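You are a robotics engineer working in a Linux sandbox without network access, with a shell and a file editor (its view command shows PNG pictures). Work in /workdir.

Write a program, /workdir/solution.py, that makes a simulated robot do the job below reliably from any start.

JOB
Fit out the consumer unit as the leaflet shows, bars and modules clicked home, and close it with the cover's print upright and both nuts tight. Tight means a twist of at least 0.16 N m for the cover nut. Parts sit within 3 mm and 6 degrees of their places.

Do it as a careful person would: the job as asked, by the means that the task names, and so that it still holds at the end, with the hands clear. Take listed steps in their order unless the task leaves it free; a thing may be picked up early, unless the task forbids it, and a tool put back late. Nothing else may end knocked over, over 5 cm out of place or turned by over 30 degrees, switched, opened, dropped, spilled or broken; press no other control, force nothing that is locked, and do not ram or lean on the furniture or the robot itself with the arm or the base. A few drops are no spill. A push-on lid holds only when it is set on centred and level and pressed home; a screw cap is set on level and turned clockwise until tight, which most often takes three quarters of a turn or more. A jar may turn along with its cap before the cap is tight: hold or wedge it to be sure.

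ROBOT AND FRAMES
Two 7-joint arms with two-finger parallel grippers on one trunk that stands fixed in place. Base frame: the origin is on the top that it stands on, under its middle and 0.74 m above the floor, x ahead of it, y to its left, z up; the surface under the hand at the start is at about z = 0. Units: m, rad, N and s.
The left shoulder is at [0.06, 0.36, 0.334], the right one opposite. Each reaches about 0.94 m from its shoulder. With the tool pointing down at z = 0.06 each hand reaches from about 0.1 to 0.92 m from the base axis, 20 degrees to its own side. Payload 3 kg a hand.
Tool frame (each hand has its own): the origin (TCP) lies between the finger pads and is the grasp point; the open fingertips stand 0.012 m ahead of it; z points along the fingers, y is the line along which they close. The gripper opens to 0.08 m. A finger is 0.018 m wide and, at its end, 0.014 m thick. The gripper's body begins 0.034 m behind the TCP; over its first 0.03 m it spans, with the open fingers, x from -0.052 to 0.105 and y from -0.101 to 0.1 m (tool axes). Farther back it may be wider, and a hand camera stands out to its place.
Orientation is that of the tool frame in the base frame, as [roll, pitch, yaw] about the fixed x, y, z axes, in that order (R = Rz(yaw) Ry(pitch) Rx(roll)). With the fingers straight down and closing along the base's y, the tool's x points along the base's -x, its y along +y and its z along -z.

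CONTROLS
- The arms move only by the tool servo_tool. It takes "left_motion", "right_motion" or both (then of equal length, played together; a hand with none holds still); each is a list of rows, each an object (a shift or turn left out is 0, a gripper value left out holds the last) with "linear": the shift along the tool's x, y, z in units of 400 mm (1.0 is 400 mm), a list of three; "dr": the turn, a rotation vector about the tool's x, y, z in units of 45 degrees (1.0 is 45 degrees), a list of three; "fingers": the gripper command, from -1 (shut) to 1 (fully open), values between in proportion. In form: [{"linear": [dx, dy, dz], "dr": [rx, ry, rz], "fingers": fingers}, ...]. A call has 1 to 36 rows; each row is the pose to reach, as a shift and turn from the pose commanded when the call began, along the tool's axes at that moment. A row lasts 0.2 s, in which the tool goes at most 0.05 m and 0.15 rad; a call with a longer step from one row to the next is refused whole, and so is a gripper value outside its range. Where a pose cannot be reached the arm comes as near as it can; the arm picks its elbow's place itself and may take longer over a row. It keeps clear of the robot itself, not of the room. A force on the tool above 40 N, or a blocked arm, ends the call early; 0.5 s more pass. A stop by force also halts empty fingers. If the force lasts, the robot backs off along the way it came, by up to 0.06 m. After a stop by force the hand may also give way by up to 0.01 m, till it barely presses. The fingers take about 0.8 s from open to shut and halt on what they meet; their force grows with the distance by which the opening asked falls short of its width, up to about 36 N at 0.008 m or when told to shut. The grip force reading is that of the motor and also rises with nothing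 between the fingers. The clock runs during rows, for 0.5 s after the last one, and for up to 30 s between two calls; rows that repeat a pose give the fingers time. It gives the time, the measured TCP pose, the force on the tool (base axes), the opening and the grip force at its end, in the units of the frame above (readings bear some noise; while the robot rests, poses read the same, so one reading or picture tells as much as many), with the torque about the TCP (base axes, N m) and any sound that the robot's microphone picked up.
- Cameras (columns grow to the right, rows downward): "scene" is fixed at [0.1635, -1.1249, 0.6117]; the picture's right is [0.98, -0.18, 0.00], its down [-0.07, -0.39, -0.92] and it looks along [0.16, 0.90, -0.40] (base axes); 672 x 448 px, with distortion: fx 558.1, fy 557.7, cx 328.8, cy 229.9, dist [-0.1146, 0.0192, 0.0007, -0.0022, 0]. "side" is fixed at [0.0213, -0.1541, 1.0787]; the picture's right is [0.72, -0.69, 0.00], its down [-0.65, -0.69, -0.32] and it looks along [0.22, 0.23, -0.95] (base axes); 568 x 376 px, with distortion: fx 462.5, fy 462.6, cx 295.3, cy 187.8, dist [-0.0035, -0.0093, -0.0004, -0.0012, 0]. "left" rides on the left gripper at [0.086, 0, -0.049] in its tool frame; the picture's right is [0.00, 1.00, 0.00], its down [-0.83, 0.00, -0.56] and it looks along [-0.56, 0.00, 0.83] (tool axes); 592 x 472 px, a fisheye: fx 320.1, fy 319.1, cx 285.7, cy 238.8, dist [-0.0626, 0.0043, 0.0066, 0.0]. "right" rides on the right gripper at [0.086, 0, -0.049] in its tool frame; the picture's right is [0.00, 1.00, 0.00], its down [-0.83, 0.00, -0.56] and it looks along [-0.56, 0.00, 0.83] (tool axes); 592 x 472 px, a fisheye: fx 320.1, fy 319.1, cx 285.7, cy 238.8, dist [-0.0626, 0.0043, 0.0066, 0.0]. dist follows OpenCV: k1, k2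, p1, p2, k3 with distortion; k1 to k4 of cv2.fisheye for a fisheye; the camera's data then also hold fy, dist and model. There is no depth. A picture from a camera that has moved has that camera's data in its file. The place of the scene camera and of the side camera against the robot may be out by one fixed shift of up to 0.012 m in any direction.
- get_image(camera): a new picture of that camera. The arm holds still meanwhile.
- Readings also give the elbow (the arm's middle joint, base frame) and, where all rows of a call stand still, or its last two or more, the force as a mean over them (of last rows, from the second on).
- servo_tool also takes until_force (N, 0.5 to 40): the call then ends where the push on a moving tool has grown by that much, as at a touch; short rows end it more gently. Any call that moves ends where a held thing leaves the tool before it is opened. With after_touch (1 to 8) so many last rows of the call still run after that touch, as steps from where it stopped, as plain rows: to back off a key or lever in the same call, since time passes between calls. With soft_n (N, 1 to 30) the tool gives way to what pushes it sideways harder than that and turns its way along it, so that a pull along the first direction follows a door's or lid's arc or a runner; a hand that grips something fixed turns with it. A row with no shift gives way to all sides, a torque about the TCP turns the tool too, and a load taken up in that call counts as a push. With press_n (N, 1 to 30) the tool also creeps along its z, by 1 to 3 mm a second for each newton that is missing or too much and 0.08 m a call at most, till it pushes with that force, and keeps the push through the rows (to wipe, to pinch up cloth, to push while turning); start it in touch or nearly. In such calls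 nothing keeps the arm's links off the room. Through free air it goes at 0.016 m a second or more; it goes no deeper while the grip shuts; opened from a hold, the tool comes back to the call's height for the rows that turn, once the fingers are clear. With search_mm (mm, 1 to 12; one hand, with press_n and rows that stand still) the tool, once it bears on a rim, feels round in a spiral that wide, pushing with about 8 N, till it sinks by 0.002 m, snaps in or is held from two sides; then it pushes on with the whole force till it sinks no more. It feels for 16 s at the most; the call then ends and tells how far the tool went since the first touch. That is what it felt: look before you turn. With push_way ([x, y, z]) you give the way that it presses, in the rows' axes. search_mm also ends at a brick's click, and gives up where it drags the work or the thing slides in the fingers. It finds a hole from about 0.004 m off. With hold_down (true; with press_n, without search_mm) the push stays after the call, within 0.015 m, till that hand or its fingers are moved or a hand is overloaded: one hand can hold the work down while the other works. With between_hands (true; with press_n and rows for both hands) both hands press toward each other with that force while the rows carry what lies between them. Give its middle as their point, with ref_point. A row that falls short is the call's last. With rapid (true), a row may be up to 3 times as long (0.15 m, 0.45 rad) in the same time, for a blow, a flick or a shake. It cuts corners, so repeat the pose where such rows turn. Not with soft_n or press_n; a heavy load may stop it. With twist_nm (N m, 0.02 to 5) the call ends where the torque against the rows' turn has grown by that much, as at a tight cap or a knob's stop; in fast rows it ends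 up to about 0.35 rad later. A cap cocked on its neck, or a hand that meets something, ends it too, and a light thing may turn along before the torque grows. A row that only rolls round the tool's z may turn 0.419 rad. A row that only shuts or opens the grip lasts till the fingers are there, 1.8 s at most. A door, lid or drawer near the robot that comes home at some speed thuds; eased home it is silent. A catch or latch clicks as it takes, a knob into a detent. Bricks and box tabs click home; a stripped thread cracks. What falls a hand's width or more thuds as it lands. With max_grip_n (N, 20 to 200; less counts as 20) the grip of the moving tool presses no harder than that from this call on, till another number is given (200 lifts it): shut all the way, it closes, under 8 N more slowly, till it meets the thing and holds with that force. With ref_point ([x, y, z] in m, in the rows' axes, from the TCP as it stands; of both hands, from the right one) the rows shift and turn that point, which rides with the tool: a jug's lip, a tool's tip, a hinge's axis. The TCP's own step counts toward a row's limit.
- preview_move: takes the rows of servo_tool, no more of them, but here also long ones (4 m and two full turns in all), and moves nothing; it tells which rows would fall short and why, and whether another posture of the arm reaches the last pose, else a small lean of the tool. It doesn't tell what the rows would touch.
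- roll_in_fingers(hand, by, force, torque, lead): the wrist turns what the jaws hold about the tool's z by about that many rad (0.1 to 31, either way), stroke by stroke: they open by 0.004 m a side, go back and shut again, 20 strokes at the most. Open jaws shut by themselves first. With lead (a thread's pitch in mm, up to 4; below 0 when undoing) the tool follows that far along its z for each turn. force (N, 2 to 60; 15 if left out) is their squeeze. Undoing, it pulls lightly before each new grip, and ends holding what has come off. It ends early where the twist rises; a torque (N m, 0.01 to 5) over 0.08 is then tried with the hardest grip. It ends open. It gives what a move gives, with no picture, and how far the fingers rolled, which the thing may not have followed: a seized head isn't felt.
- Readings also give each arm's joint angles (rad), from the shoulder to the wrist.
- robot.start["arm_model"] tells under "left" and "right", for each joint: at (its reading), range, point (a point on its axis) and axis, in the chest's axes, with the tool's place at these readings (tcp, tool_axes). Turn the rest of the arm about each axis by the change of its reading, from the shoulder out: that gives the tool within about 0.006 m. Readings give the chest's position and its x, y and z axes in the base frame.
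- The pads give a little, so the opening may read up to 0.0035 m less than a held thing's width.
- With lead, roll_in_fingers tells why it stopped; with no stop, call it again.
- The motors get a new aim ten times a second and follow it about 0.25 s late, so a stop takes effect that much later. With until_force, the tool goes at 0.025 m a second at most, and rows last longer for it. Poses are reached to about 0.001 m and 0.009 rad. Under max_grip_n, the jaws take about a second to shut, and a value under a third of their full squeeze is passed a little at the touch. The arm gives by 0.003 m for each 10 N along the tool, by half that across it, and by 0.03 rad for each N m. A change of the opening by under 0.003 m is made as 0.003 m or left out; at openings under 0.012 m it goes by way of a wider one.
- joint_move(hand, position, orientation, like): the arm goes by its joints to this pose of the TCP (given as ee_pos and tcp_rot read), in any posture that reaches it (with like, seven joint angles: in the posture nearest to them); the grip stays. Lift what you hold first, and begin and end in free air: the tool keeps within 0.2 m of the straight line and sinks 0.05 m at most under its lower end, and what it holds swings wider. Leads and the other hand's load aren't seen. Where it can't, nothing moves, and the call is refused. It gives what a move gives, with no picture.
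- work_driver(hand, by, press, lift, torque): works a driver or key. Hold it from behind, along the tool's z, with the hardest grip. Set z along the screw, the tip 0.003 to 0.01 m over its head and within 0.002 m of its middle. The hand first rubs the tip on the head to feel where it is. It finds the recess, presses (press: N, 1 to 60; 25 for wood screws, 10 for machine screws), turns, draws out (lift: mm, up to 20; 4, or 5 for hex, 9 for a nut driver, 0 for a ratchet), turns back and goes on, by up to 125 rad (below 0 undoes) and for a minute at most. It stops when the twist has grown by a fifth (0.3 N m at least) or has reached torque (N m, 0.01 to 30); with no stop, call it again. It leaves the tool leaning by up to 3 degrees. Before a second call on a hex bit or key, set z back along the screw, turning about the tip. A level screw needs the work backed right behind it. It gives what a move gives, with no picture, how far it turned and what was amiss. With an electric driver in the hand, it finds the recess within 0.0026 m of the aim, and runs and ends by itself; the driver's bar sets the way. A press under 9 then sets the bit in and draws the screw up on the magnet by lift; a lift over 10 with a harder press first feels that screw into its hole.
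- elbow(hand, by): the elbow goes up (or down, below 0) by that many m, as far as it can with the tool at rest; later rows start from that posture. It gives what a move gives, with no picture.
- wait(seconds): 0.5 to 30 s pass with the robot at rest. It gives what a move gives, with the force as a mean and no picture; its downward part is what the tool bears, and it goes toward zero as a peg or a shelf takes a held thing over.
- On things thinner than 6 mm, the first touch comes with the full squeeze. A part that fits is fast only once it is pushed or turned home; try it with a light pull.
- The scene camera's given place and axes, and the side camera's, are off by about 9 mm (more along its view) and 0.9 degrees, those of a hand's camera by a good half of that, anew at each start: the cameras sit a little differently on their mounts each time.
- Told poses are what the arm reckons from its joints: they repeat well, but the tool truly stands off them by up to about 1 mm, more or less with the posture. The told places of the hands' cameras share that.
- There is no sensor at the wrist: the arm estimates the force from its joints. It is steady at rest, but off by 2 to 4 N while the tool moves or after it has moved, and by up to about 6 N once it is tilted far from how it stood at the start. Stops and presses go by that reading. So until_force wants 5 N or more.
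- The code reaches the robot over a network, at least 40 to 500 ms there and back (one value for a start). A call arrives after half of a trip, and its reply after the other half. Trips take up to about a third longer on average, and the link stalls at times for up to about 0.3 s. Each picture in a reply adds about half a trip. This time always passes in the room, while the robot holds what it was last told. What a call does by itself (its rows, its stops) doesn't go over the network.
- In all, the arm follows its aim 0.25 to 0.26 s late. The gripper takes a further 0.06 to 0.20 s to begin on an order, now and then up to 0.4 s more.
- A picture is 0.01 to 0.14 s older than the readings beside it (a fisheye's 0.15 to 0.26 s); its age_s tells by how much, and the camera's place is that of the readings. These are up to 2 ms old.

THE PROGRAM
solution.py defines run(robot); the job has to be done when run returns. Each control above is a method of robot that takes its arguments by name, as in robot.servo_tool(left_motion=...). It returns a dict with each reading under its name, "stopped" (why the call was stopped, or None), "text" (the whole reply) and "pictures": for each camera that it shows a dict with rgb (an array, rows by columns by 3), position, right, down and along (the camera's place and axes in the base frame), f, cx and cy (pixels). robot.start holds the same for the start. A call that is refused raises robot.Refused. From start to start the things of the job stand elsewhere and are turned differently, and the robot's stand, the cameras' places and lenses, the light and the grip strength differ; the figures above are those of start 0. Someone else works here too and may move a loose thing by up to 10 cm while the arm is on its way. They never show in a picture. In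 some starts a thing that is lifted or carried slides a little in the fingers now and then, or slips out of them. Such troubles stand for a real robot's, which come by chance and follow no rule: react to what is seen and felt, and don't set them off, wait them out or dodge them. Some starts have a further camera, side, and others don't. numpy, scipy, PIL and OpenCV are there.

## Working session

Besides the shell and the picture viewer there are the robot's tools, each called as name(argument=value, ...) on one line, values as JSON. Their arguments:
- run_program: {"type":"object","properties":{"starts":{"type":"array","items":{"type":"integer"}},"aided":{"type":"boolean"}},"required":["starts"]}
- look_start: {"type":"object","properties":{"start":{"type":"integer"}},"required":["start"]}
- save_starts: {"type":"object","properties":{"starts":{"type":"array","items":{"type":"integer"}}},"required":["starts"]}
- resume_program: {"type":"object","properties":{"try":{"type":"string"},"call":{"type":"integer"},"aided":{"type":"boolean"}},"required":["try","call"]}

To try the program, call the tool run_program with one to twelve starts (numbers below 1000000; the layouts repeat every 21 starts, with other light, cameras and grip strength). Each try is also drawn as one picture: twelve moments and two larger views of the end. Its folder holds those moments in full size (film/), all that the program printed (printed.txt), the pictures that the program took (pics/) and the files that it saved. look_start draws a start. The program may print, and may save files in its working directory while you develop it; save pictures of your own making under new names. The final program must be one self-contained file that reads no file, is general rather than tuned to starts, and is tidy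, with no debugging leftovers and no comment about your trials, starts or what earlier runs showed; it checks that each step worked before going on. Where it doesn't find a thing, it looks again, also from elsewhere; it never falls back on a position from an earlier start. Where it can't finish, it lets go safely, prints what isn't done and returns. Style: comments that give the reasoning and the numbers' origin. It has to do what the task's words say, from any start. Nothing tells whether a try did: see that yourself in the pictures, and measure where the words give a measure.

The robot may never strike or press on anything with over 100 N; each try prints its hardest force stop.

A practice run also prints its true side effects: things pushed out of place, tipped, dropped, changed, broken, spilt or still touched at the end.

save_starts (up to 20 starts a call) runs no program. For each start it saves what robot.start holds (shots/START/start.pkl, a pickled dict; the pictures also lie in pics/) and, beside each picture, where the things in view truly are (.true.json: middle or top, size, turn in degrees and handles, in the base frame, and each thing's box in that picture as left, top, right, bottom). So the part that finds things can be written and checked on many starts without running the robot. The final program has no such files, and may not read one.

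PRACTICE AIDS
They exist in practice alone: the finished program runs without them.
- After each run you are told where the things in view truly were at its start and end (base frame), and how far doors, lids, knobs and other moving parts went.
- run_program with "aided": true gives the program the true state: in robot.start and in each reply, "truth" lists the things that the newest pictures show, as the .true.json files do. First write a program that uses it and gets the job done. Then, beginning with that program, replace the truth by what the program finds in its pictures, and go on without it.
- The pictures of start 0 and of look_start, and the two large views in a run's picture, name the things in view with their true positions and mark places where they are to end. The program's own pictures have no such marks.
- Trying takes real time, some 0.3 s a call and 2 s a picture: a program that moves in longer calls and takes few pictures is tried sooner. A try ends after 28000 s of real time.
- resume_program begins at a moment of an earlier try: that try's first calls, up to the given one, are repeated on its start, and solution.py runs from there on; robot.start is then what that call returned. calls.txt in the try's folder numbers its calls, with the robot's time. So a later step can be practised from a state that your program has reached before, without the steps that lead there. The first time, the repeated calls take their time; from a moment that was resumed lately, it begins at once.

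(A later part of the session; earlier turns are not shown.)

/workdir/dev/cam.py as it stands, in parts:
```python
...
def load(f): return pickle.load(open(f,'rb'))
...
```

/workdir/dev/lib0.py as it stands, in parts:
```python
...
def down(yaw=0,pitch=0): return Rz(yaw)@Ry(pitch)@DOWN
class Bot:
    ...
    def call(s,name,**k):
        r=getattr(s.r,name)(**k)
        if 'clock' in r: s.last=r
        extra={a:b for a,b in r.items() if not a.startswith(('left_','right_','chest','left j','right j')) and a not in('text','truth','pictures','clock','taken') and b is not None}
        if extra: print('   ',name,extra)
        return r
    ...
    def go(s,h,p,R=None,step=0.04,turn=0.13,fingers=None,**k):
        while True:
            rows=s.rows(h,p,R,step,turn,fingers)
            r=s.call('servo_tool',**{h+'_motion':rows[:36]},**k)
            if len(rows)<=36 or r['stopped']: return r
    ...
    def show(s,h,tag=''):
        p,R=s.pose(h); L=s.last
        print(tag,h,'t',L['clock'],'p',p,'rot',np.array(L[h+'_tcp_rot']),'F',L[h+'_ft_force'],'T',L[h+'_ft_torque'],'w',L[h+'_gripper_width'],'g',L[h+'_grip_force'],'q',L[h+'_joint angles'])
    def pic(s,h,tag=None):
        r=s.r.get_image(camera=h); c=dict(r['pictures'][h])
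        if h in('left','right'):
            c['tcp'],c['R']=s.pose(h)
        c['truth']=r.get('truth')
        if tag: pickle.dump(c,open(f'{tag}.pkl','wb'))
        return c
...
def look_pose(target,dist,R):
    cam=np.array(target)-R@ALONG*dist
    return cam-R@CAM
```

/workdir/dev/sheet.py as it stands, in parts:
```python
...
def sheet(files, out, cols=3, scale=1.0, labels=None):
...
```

View /workdir/view/a.png

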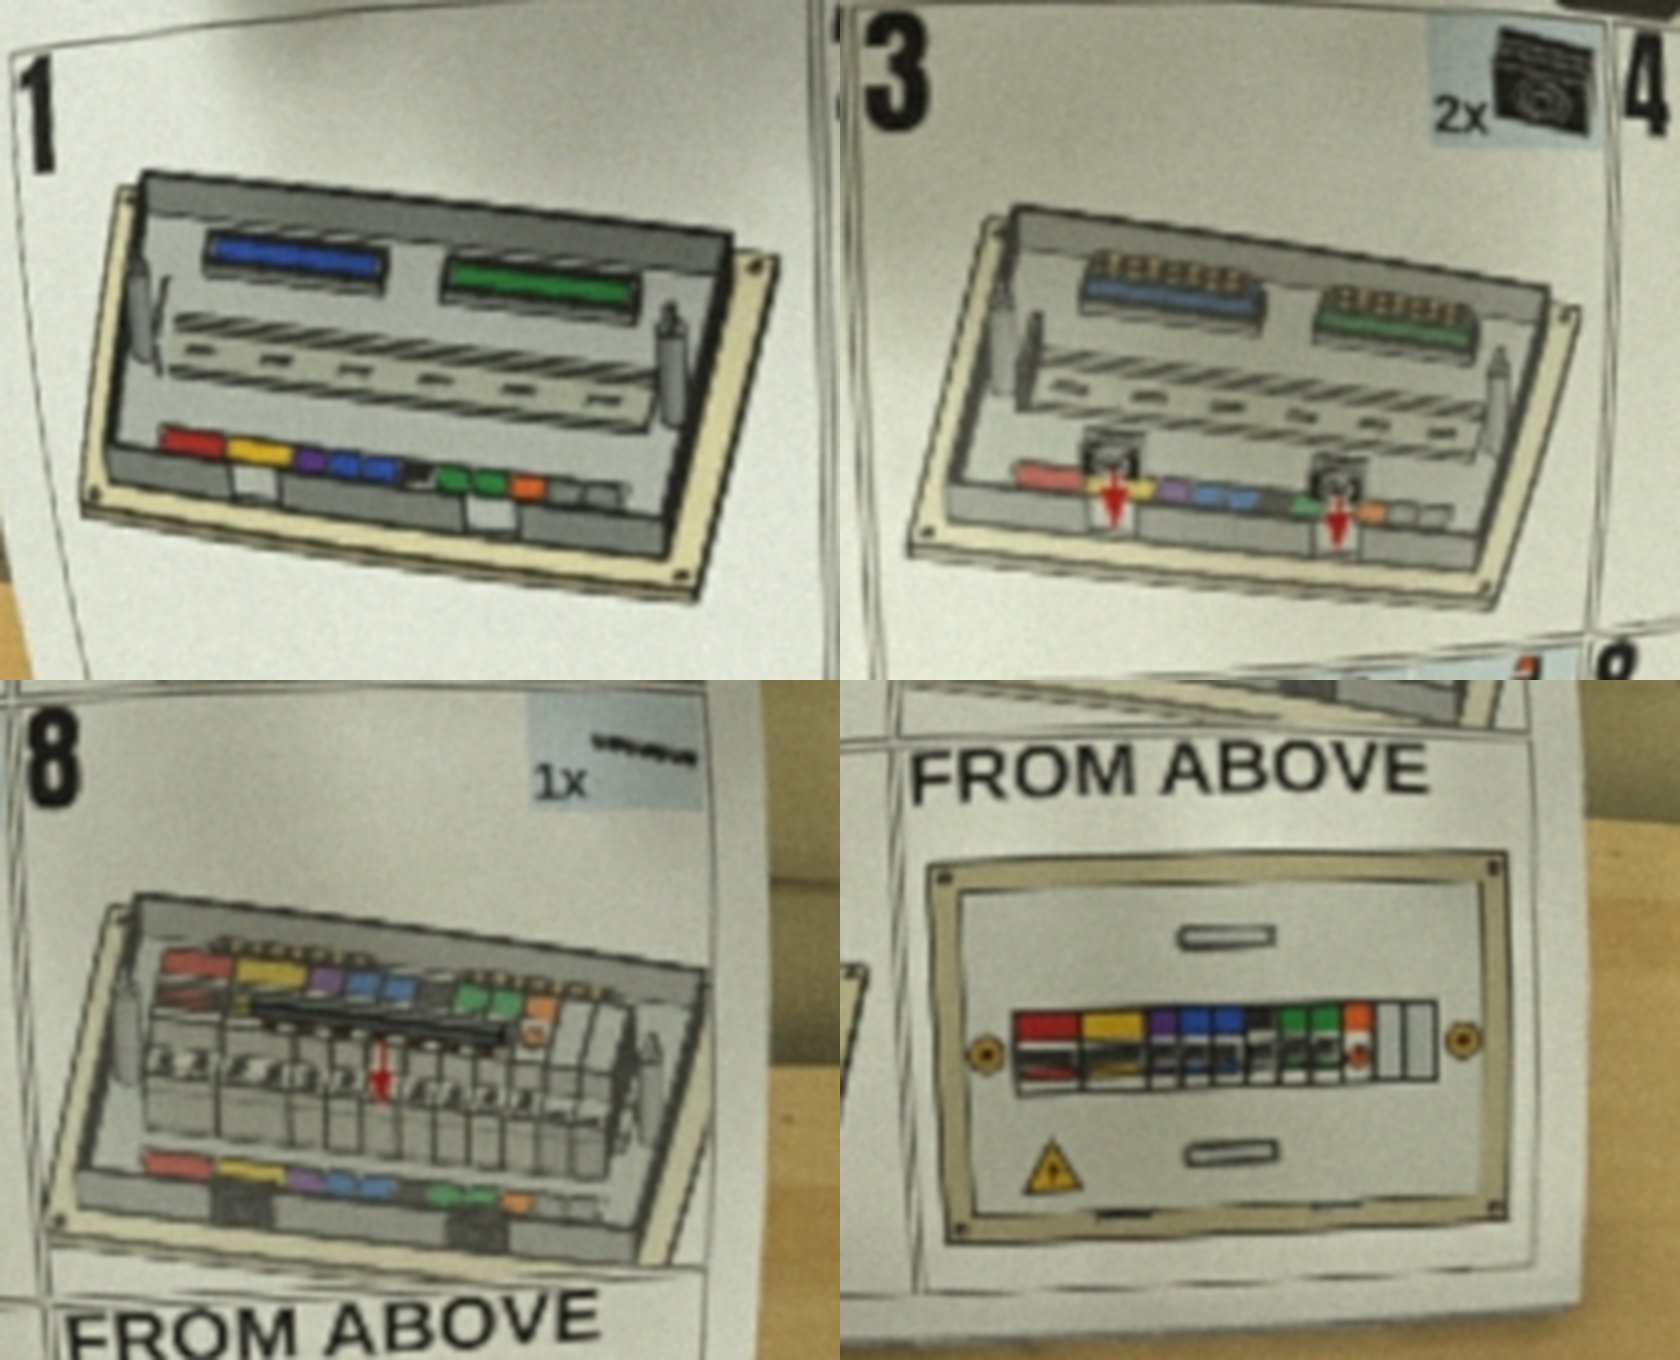

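View /workdir/view/b.png

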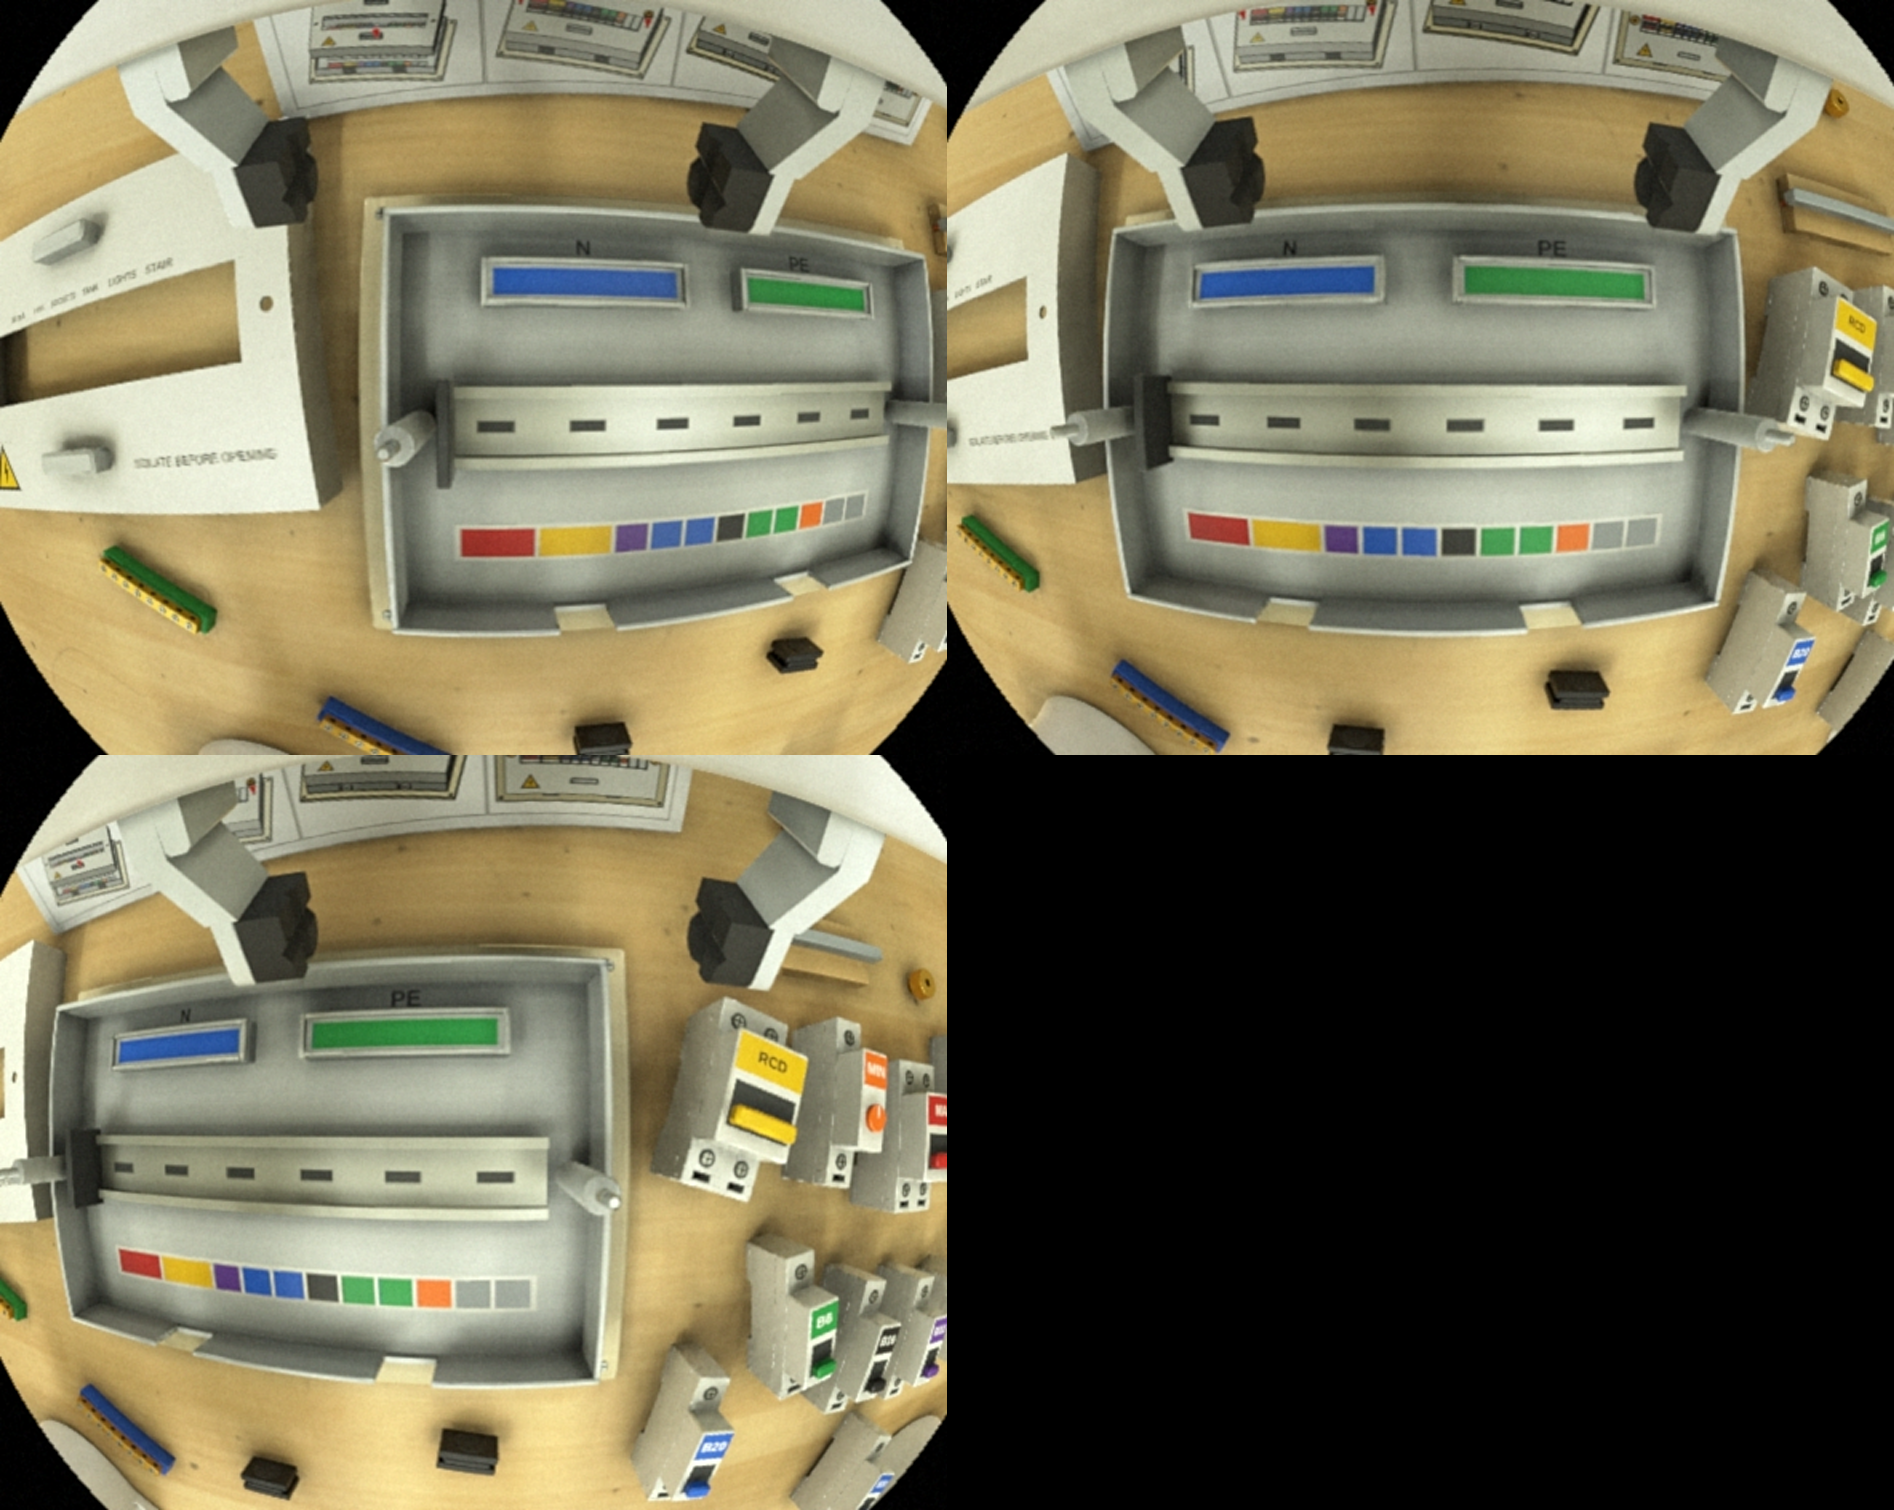

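```bash
cd /workdir; cat > dev/e2.py <<'E'
def run(robot):
    b=Bot(robot)
    def shot(h,tgt,d,yaw,pitch,tag):
        R=down(np.radians(yaw),np.radians(pitch)); p=look_pose(tgt,d,R)
        b.go(h,p,R); b.call('wait',seconds=0.5); b.show(h,tag); b.pic(h,tag)
    h='left'; k=0
    b.go(h,[0.40,0.1,0.30],down())
    for yaw,pitch,tgt,d in [(0,34,(0.37,0.09,0.01),0.26),(0,10,(0.37,0.09,0.01),0.24),(-45,20,(0.37,0.09,0.01),0.24),(-90,34,(0.37,0.09,0.01),0.24),(-90,0,(0.37,0.09,0.01),0.26),(-135,20,(0.37,0.09,0.01),0.26),(-170,0,(0.35,0.09,0.01),0.30),(-170,-10,(0.30,0.09,0.01),0.24),
                            (-90,0,(0.37,0.2,0.02),0.19),(-90,0,(0.37,0.0,0.02),0.19),(0,-15,(0.30,0.15,0.02),0.17),(0,-15,(0.30,0.02,0.02),0.17),(0,0,(0.43,0.15,0.02),0.18),
                            (0,0,(0.40,0.43,0.05),0.28),(-60,20,(0.40,0.43,0.05),0.24),(-90,0,(0.40,0.43,0.05),0.22),(-90,34,(0.40,0.36,0.05),0.2),(-160,0,(0.40,0.43,0.05),0.22),
                            (-150,0,(0.252,0.406,0.01),0.16),(-110,10,(0.252,0.406,0.01),0.16),(-120,0,(0.208,0.014,0.01),0.15),(-170,-10,(0.208,0.014,0.01),0.15)]:
        shot(h,tgt,d,yaw,pitch,f'L{k:02d}'); k+=1
    b.go(h,[0.3,0.1,0.3],down(-1.5)); b.go(h,[0.35,0.45,0.3],down(-1.0))
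    h='right'; k=0
    for yaw,pitch,tgt,d in [(0,34,(0.37,0.0,0.01),0.28),(0,10,(0.37,0.09,0.01),0.24),(45,20,(0.37,0.09,0.01),0.24),(90,34,(0.37,0.09,0.01),0.24),(90,0,(0.37,0.09,0.01),0.26),(135,20,(0.37,0.09,0.01),0.26),(170,0,(0.35,0.09,0.01),0.30),
                            (90,0,(0.37,0.2,0.02),0.19),(90,0,(0.37,0.0,0.02),0.19),
                            (90,34,(0.39,-0.17,0.06),0.2),(90,0,(0.39,-0.17,0.06),0.17),(90,-20,(0.402,-0.306,0.03),0.17),(90,-20,(0.25,-0.1,0.03),0.2),(0,0,(0.39,-0.2,0.06),0.17),(0,0,(0.485,-0.17,0.02),0.2),(90,0,(0.485,-0.17,0.02),0.17),(90,30,(0.52,-0.22,0.01),0.17),(160,0,(0.485,-0.17,0.02),0.19),(160,0,(0.39,-0.2,0.06),0.2),(90,34,(0.33,-0.25,0.05),0.33)]:
        shot(h,tgt,d,yaw,pitch,f'R{k:02d}'); k+=1
E
cat dev/lib0.py dev/e2.py > solution.py; python3 - <<'E'
import json,glob,numpy as np
for s in range(20):
    seen={}
    for f in glob.glob(f'/workdir/shots/{s}/pics/*.true.json'):
        for t in json.load(open(f))['things']: seen[(t['name'],tuple(t['centre']))]=t
    o=[]
    for t in seen.values():
        c=np.array(t['centre'][:2])
        d=min(np.hypot(*(c-[0.06,-0.36])),np.hypot(*(c-[0.06,0.36])))
        if d<0.19: o.append(f"{t['name'][:7]} {c} {t['yaw']} d={d:.3f}")
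    print(s,o)
E
```

```text
0 ['neutral [0.164 0.264] -122.0 d=0.142', 'blue ma [ 0.137 -0.246] -113.0 d=0.138']
1 ['neutral [0.17  0.242] -56.0 d=0.161', 'earth b [0.221 0.338] -115.0 d=0.162', 'purple  [ 0.22  -0.301] -81.0 d=0.171', 'blue ma [ 0.239 -0.354] -84.0 d=0.179', 'black m [ 0.183 -0.242] -92.0 d=0.170']
2 ['earth b [0.21  0.306] -92.0 d=0.159', 'purple  [ 0.151 -0.215] -76.0 d=0.171', 'blue ma [ 0.222 -0.361] -85.0 d=0.162']
3 ['earth b [0.201 0.446] -102.0 d=0.165', 'blue ma [ 0.152 -0.238] -103.0 d=0.153']
4 ['earth b [0.169 0.295] -124.0 d=0.127', 'purple  [ 0.247 -0.392] -82.0 d=0.190', 'blue ma [ 0.18  -0.239] -75.0 d=0.170', 'blue ma [ 0.229 -0.444] -99.0 d=0.189']
5 ['black m [ 0.238 -0.301] -93.0 d=0.188']
6 ['earth b [0.188 0.44 ] -101.0 d=0.151', 'blue ma [ 0.193 -0.288] -111.0 d=0.151']
7 ['earth b [0.173 0.373] -80.0 d=0.114', 'purple  [ 0.226 -0.309] -93.0 d=0.174', 'black m [ 0.146 -0.228] -110.0 d=0.158']
8 ['earth b [0.139 0.228] -51.0 d=0.154', 'purple  [ 0.227 -0.403] -77.0 d=0.172', 'black m [ 0.163 -0.245] -103.0 d=0.154', 'green m [ 0.22 -0.3 ] -102.0 d=0.171']
9 ['blue ma [ 0.199 -0.273] -73.0 d=0.164', 'blue ma [ 0.176 -0.449] -81.0 d=0.146', 'black m [ 0.225 -0.399] -99.0 d=0.170', 'green m [ 0.222 -0.345] -86.0 d=0.163']
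10 ['neutral [0.178 0.227] -122.0 d=0.178', 'purple  [ 0.153 -0.196] -69.0 d=0.189']
11 ['neutral [0.154 0.222] -64.0 d=0.167', 'earth b [0.178 0.391] -62.0 d=0.122', 'purple  [ 0.242 -0.345] -96.0 d=0.183', 'black m [ 0.223 -0.304] -89.0 d=0.172']
12 ['earth b [0.176 0.402] -96.0 d=0.123', 'purple  [ 0.156 -0.212] -74.0 d=0.176']
13 ['neutral [0.201 0.257] -96.0 d=0.175', 'blue ma [ 0.202 -0.289] -84.0 d=0.159']
14 ['earth b [0.145 0.224] -106.0 d=0.160', 'green m [ 0.187 -0.23 ] -80.0 d=0.182']
15 ['earth b [0.204 0.464] -84.0 d=0.178', 'purple  [ 0.174 -0.247] -80.0 d=0.161', 'blue ma [ 0.217 -0.337] -75.0 d=0.159']
16 ['earth b [0.192 0.413] -118.0 d=0.142', 'purple  [ 0.177 -0.22 ] -125.0 d=0.182']
17 ['neutral [0.241 0.31 ] -71.0 d=0.188', 'earth b [0.163 0.45 ] -56.0 d=0.137']
18 ['earth b [0.224 0.333] -75.0 d=0.166', 'blue ma [ 0.221 -0.377] -89.0 d=0.162']
19 ['earth b [0.218 0.363] -61.0 d=0.158', 'black m [ 0.193 -0.243] -85.0 d=0.177']
```

run_program(starts=[0], aided=true)

```text
start 0: the program ran to its end; ended at 185 s after 129 calls; force stops 0; side effects: none; picture: runs/005_start0/film.png
truly, at the start (base frame, m): cable inlet middle [0.166, 0.137, 0.012], turned -92.0 degrees; cable inlet middle [0.208, 0.014, 0.012], turned -101.0 degrees; comb busbar middle [0.485, -0.17, 0.015], turned -90.0 degrees; consumer unit cover middle [0.396, 0.43, 0.028], turned -83.0 degrees; neutral bar middle [0.164, 0.264, 0.011], turned -122.0 degrees; earth bar middle [0.252, 0.406, 0.011], turned -110.0 degrees; red main switch middle [0.376, -0.231, 0.037], turned -92.0 degrees; yellow trip switch middle [0.394, -0.103, 0.037], turned -107.0 degrees; purple marked breaker middle [0.251, -0.254, 0.037], turned -94.0 degrees; blue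 marked breaker middle [0.224, -0.096, 0.037], turned -100.0 degrees; blue marked breaker middle [0.137, -0.246, 0.037], turned -113.0 degrees; black marked breaker middle [0.259, -0.199, 0.037], turned -97.0 degrees; green marked breaker middle [0.25, -0.321, 0.037], turned -65.0 degrees; green marked breaker middle [0.282, -0.149, 0.037], turned -80.0 degrees; stair timer module middle [0.393, -0.168, 0.035], turned -98.0 degrees; blank module middle [0.402, -0.306, 0.033], turned -99.0 degrees
truly, at the end (base frame, m): cable inlet middle [0.166, 0.137, 0.012], turned -92.0 degrees; cable inlet middle [0.208, 0.014, 0.012], turned -101.0 degrees; comb busbar middle [0.485, -0.17, 0.015], turned -90.0 degrees; consumer unit cover middle [0.396, 0.43, 0.028], turned -83.0 degrees; neutral bar middle [0.164, 0.264, 0.011], turned -122.0 degrees; earth bar middle [0.252, 0.406, 0.011], turned -110.0 degrees; red main switch middle [0.376, -0.231, 0.037], turned -92.0 degrees; yellow trip switch middle [0.394, -0.103, 0.037], turned -107.0 degrees; purple marked breaker middle [0.251, -0.254, 0.037], turned -94.0 degrees; blue marked breaker middle [0.224, -0.096, 0.037], turned -100.0 degrees; blue marked breaker middle [0.137, -0.246, 0.037], turned -113.0 degrees; black marked breaker middle [0.259, -0.199, 0.037], turned -97.0 degrees; green marked breaker middle [0.25, -0.321, 0.037], turned -65.0 degrees; green marked breaker middle [0.282, -0.149, 0.037], turned -80.0 degrees; stair timer module middle [0.393, -0.168, 0.035], turned -98.0 degrees; blank module middle [0.402, -0.306, 0.033], turned -99.0 degrees
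8 p [ 0.3688 -0.0204  0.1284] rot [ 3.14   0.    -1.576] F [-2.2, 0.7, 1.2] T [0.04, -0.15, -0.01] w 0.08 g 0.1 q [-0.695, 1.403, 1.539, 2.412, -1.48, 1.424, 0.143]
R09 right t 139.4 p [ 0.3906 -0.1261  0.1715] rot [ 3.14  -0.588 -1.569] F [-1.7, -0.3, 0.2] T [0.12, 0.01, 0.15] w 0.08 g 0.1 q [-0.642, 1.145, 1.595, 2.309, -1.199, 1.894, 0.056]
R10 right t 143.1 p [ 0.3899 -0.179   0.1521] rot [-3.138 -0.003 -1.569] F [-0.5, -1.2, 1.2] T [0.08, 0.03, 0.1] w 0.08 g 0.0 q [-1.257, 1.422, 1.642, 2.67, -1.443, 1.475, -0.159]
R11 right t 147.6 p [ 0.4016 -0.3453  0.1136] rot [ 3.136  0.349 -1.571] F [0.7, -1.9, 0.3] T [0.1, 0.13, 0.08] w 0.08 g 0.1 q [-1.962, 1.405, 1.424, 2.766, -1.375, 1.126, -0.86]
    servo_tool {'right hand out of reach, approached as far as the arm can': 'row 3 (row 3: joint 3, 4 at its end (1 is at the shoulder); short by 0.026 m and 0.0 rad)'}
R12 right t 154.8 p [ 0.3436 -0.2751  0.1198] rot [ 3.138  0.347 -1.573] F [0.5, -4.2, 0.2] T [0.56, -0.13, 0.24] w 0.08 g 0.1 q [-2.613, 0.253, 2.859, 3.032, 0.799, 0.375, -2.07]
    servo_tool {'right hand out of reach, approached as far as the arm can': 'row 3 (row 3: joint 3, 4 at its end (1 is at the shoulder); short by 0.006 m and 0.122 rad)'}
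R13 right t 157.9 p [ 0.3503 -0.2631  0.1237] rot [ 3.103  0.302 -1.825] F [-1.5, -2.7, -0.2] T [0.42, -0.23, 0.2] w 0.08 g 0.0 q [-2.557, 0.253, 2.876, 3.033, 0.773, 0.3, -1.733]
R14 right t 162.8 p [ 0.4593 -0.1705  0.1366] rot [-3.141 -0.002 -3.14 ] F [-1.2, -2.2, 0.4] T [0.14, -0.23, 0.08] w 0.08 g 0.0 q [-2.114, -0.073, 2.569, 2.594, 0.086, 0.49, 0.38]
R15 right t 168.2 p [ 0.4846 -0.1786  0.1122] rot [ 3.138  0.    -1.573] F [-1.9, -1.6, 0.4] T [0.04, -0.12, 0.08] w 0.08 g 0.0 q [-2.046, -0.222, 2.492, 2.519, 0.305, 0.468, -1.384]
R16 right t 171.8 p [ 0.5201 -0.1822  0.0946] rot [-3.136 -0.518 -1.574] F [-1.2, -1.7, 1.7] T [0.23, -0.11, 0.11] w 0.08 g 0.0 q [-1.792, -0.564, 2.299, 2.25, -0.049, 0.771, -0.997]
R17 right t 176.7 p [ 0.5046 -0.1771  0.1288] rot [ 3.142  0.002 -0.348] F [-0.5, -0.9, 0.7] T [0.01, -0.01, 0.0] w 0.08 g 0.1 q [-2.051, -0.22, 2.471, 2.459, 0.276, 0.525, -2.601]
R18 right t 179.8 p [ 0.4146 -0.2086  0.1771] rot [ 3.14   0.001 -0.345] F [-0.2, -2.0, 0.1] T [0.3, -0.05, 0.11] w 0.08 g 0.0 q [-2.066, 0.255, 2.419, 2.751, -0.298, 0.607, -2.178]
R19 right t 184.8 p [ 0.3297 -0.2053  0.2919] rot [-3.14  -0.599 -1.573] F [-0.7, -1.5, -0.2] T [0.26, -0.02, 0.21] w 0.08 g 0.0 q [-1.656, 0.545, 2.485, 2.585, -0.635, 1.581, -0.398]
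```

```bash
cd /workdir; sed -e 's/F \[.*g [0-9.]* //' runs/005_start0/printed.txt | cut -c1-220; python3 - <<'E'
import sys; sys.path.insert(0,'dev')
from cam import *; from sheet import sheet
import glob
for h in 'LR':
    fs=sorted(glob.glob(f'runs/005_start0/{h}??.pkl'))
    sheet([load(f)['rgb'][::-1,::-1,::-1].copy() for f in fs],f'view/{h}.png',5,0.66,labels=[f[-7:-4] for f in fs])
E
```

```text
L00 left t 5.9 p [0.4139 0.0898 0.1825] rot [-3.135 -0.591  3.134] q [0.419, 0.208, 0.12, 2.192, 0.283, 1.276, 0.38]
L01 left t 9.4 p [0.349  0.0895 0.1662] rot [ 3.14  -0.177 -3.138] q [0.517, -0.089, 0.208, 2.637, 0.201, 0.735, 0.567]
L02 left t 14.3 p [0.3733 0.0861 0.1671] rot [ 3.14  -0.352  2.356] q [0.515, 0.068, 0.211, 2.412, -0.042, 1.016, -0.03]
L03 left t 18.3 p [0.37   0.046  0.1621] rot [ 3.136 -0.593  1.574] q [0.628, 0.229, 0.302, 2.238, -0.433, 1.223, -0.367]
L04 left t 22.1 p [0.3703 0.1504 0.1769] rot [-3.14  -0.002  1.571] q [0.496, -0.232, 0.106, 2.794, 0.042, 0.581, -1.007]
L05 left t 26.2 p [0.3695 0.089  0.1867] rot [-3.14  -0.344  0.785] q [0.525, -0.138, 0.284, 2.655, -0.492, 0.689, -1.155]
L06 left t 30.1 p [0.4303 0.1044 0.2103] rot [3.138 0.    0.171] q [0.576, -0.101, 0.028, 2.539, 0.009, 0.7, -2.374]
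L07 left t 33.3 p [0.3731 0.1024 0.1494] rot [-3.138  0.171  0.179] q [0.616, -0.024, 0.044, 2.625, 0.204, 0.67, -2.471]
L08 left t 38.2 p [0.3695 0.2208 0.1291] rot [-3.14   0.002  1.569] q [0.354, -0.169, 0.077, 2.918, 0.038, 0.393, -1.178]
L09 left t 42.0 p [0.3697 0.0205 0.1279] rot [3.141 0.002 1.569] q [0.534, 0.129, 0.286, 2.538, -0.077, 0.482, -0.688]
L10 left t 48.4 p [0.2674 0.1497 0.1075] rot [ 3.138  0.26  -3.138] q [-0.199, -0.419, 1.534, 3.032, 1.183, 0.176, 0.175]
L11 left t 51.8 p [0.2669 0.0206 0.1058] rot [-3.142  0.26   3.14 ] q [-0.476, -0.604, 1.845, 2.719, 1.035, 0.374, 0.436]
L12 left t 56.1 p [0.4152 0.1485 0.1213] rot [ 3.138  0.002 -3.142] q [-1.082, -0.422, 1.752, 2.632, 0.81, 0.586, -0.033]
L13 left t 61.1 p [0.3298 0.4314 0.2323] rot [-3.136  0.     3.138] q [-0.784, -0.874, 0.625, 2.99, 0.567, 1.005, -0.684]
L14 left t 65.7 p [0.4031 0.4246 0.2081] rot [ 3.138 -0.352  2.1  ] q [-0.866, -0.461, 0.853, 2.758, 0.028, 0.852, -1.155]
L15 left t 69.3 p [0.4001 0.4674 0.1834] rot [-3.141  0.     1.571] q [-0.684, -0.33, 0.424, 2.841, 0.234, 0.616, -2.042]
L16 left t 73.0 p [0.3995 0.316  0.1612] rot [ 3.14 -0.59  1.57] q [-0.853, -0.499, 1.309, 2.798, -0.103, 0.716, -1.122]
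L17 left t 77.7 p [0.4351 0.4428 0.1843] rot [-3.14  -0.005  0.349] q [-0.389, -0.23, 0.185, 2.765, 0.07, 0.599, -3.058]
    servo_tool {'left hand out of reach, approached as far as the arm can': 'row 4 (row 4: joint 4, 7 at its end (1 is at the shoulder); short by 0.008 m and 0.0 rad)'}
L18 left t 82.2 p [0.3229 0.4202 0.1276] rot [-3.14   0.007  0.459] q [-1.114, -0.754, 1.265, 3.032, 1.154, 0.798, -3.644]
    servo_tool {'left hand out of reach, approached as far as the arm can': 'row 1 (row 1: joint 4, 7 at its end (1 is at the shoulder); short by 0.008 m and 0.052 rad)'}
L19 left t 84.9 p [0.3195 0.4187 0.1251] rot [-3.133  0.002  0.513] q [-1.159, -0.915, 1.374, 3.03, 1.283, 0.939, -3.648]
    servo_tool {'left hand out of reach, approached as far as the arm can': "row 1 (row 1: the arm would meet the robot's body; short by 0.028 m and 0.035 rad)"}
L20 left t 88.1 p [0.3162 0.4081 0.1242] rot [-3.133  0.     0.53 ] q [-1.152, -1.194, 1.48, 3.032, 1.429, 1.201, -3.644]
    servo_tool {'left hand out of reach, approached as far as the arm can': "row 1 (row 1: the arm would meet the robot's body; short by 0.037 m and 0.035 rad)"}
L21 left t 90.9 p [0.3162 0.4081 0.1242] rot [-3.133  0.     0.529] q [-1.152, -1.194, 1.48, 3.032, 1.429, 1.201, -3.644]
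    servo_tool {'left hand out of reach, approached as far as the arm can': "row 1 (row 1: the arm would meet the robot's body; short by 0.039 m and 0.122 rad)"}
R00 right t 101.0 p [ 0.4145 -0.0007  0.202 ] rot [-3.141 -0.593 -3.138] q [0.286, 0.328, 0.403, 2.0, 0.25, 1.316, 0.576]
R01 right t 105.8 p [0.348  0.0908 0.1664] rot [ 3.134 -0.176  3.138] q [0.175, 0.349, 0.803, 2.197, -0.141, 0.799, 1.066]
R02 right t 110.0 p [0.3741 0.0939 0.1676] rot [-3.136 -0.358 -2.358] q [0.22, 0.571, 0.815, 1.888, -0.346, 1.232, 0.417]
    servo_tool {'right hand out of reach, approached as far as the arm can': 'row 7 (row 7: the arm would meet the other arm; short by 0.003 m and 0.052 rad)'}
R03 right t 115.5 p [0.3703 0.1311 0.1622] rot [-3.133 -0.576 -1.63 ] q [0.188, 1.447, 1.562, 1.501, -1.342, 2.138, 0.204]
R04 right t 119.2 p [0.3699 0.0309 0.1768] rot [-3.141  0.    -1.571] q [-0.536, 1.431, 1.646, 2.276, -1.415, 1.538, 0.171]
    servo_tool {'right hand out of reach, approached as far as the arm can': 'row 7 (row 7: the arm would meet the other arm; short by 0.009 m and 0.122 rad)'}
R05 right t 123.2 p [0.3691 0.0815 0.1857] rot [-3.119 -0.3   -0.903] q [-0.225, 1.286, 1.606, 2.073, -1.442, 1.733, -0.407]
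R06 right t 127.2 p [0.4308 0.0758 0.2101] rot [ 3.14   0.003 -0.176] q [-0.38, 1.422, 1.677, 2.002, -1.388, 1.606, -1.333]
R07 right t 132.0 p [0.3705 0.1797 0.1284] rot [-3.138 -0.003 -1.566] q [-0.061, 1.424, 1.482, 1.834, -1.454, 1.452, 0.183]
R08 right t 135.8 p [ 0.3688 -0.0204  0.1284] rot [ 3.14   0.    -1.576] q [-0.695, 1.403, 1.539, 2.412, -1.48, 1.424, 0.143]
R09 right t 139.4 p [ 0.3906 -0.1261  0.1715] rot [ 3.14  -0.588 -1.569] q [-0.642, 1.145, 1.595, 2.309, -1.199, 1.894, 0.056]
R10 right t 143.1 p [ 0.3899 -0.179   0.1521] rot [-3.138 -0.003 -1.569] q [-1.257, 1.422, 1.642, 2.67, -1.443, 1.475, -0.159]
R11 right t 147.6 p [ 0.4016 -0.3453  0.1136] rot [ 3.136  0.349 -1.571] q [-1.962, 1.405, 1.424, 2.766, -1.375, 1.126, -0.86]
    servo_tool {'right hand out of reach, approached as far as the arm can': 'row 3 (row 3: joint 3, 4 at its end (1 is at the shoulder); short by 0.026 m and 0.0 rad)'}
R12 right t 154.8 p [ 0.3436 -0.2751  0.1198] rot [ 3.138  0.347 -1.573] q [-2.613, 0.253, 2.859, 3.032, 0.799, 0.375, -2.07]
    servo_tool {'right hand out of reach, approached as far as the arm can': 'row 3 (row 3: joint 3, 4 at its end (1 is at the shoulder); short by 0.006 m and 0.122 rad)'}
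R13 right t 157.9 p [ 0.3503 -0.2631  0.1237] rot [ 3.103  0.302 -1.825] q [-2.557, 0.253, 2.876, 3.033, 0.773, 0.3, -1.733]
R14 right t 162.8 p [ 0.4593 -0.1705  0.1366] rot [-3.141 -0.002 -3.14 ] q [-2.114, -0.073, 2.569, 2.594, 0.086, 0.49, 0.38]
R15 right t 168.2 p [ 0.4846 -0.1786  0.1122] rot [ 3.138  0.    -1.573] q [-2.046, -0.222, 2.492, 2.519, 0.305, 0.468, -1.384]
R16 right t 171.8 p [ 0.5201 -0.1822  0.0946] rot [-3.136 -0.518 -1.574] q [-1.792, -0.564, 2.299, 2.25, -0.049, 0.771, -0.997]
R17 right t 176.7 p [ 0.5046 -0.1771  0.1288] rot [ 3.142  0.002 -0.348] q [-2.051, -0.22, 2.471, 2.459, 0.276, 0.525, -2.601]
R18 right t 179.8 p [ 0.4146 -0.2086  0.1771] rot [ 3.14   0.001 -0.345] q [-2.066, 0.255, 2.419, 2.751, -0.298, 0.607, -2.178]
R19 right t 184.8 p [ 0.3297 -0.2053  0.2919] rot [-3.14  -0.599 -1.573] q [-1.656, 0.545, 2.485, 2.585, -0.635, 1.581, -0.398]
```

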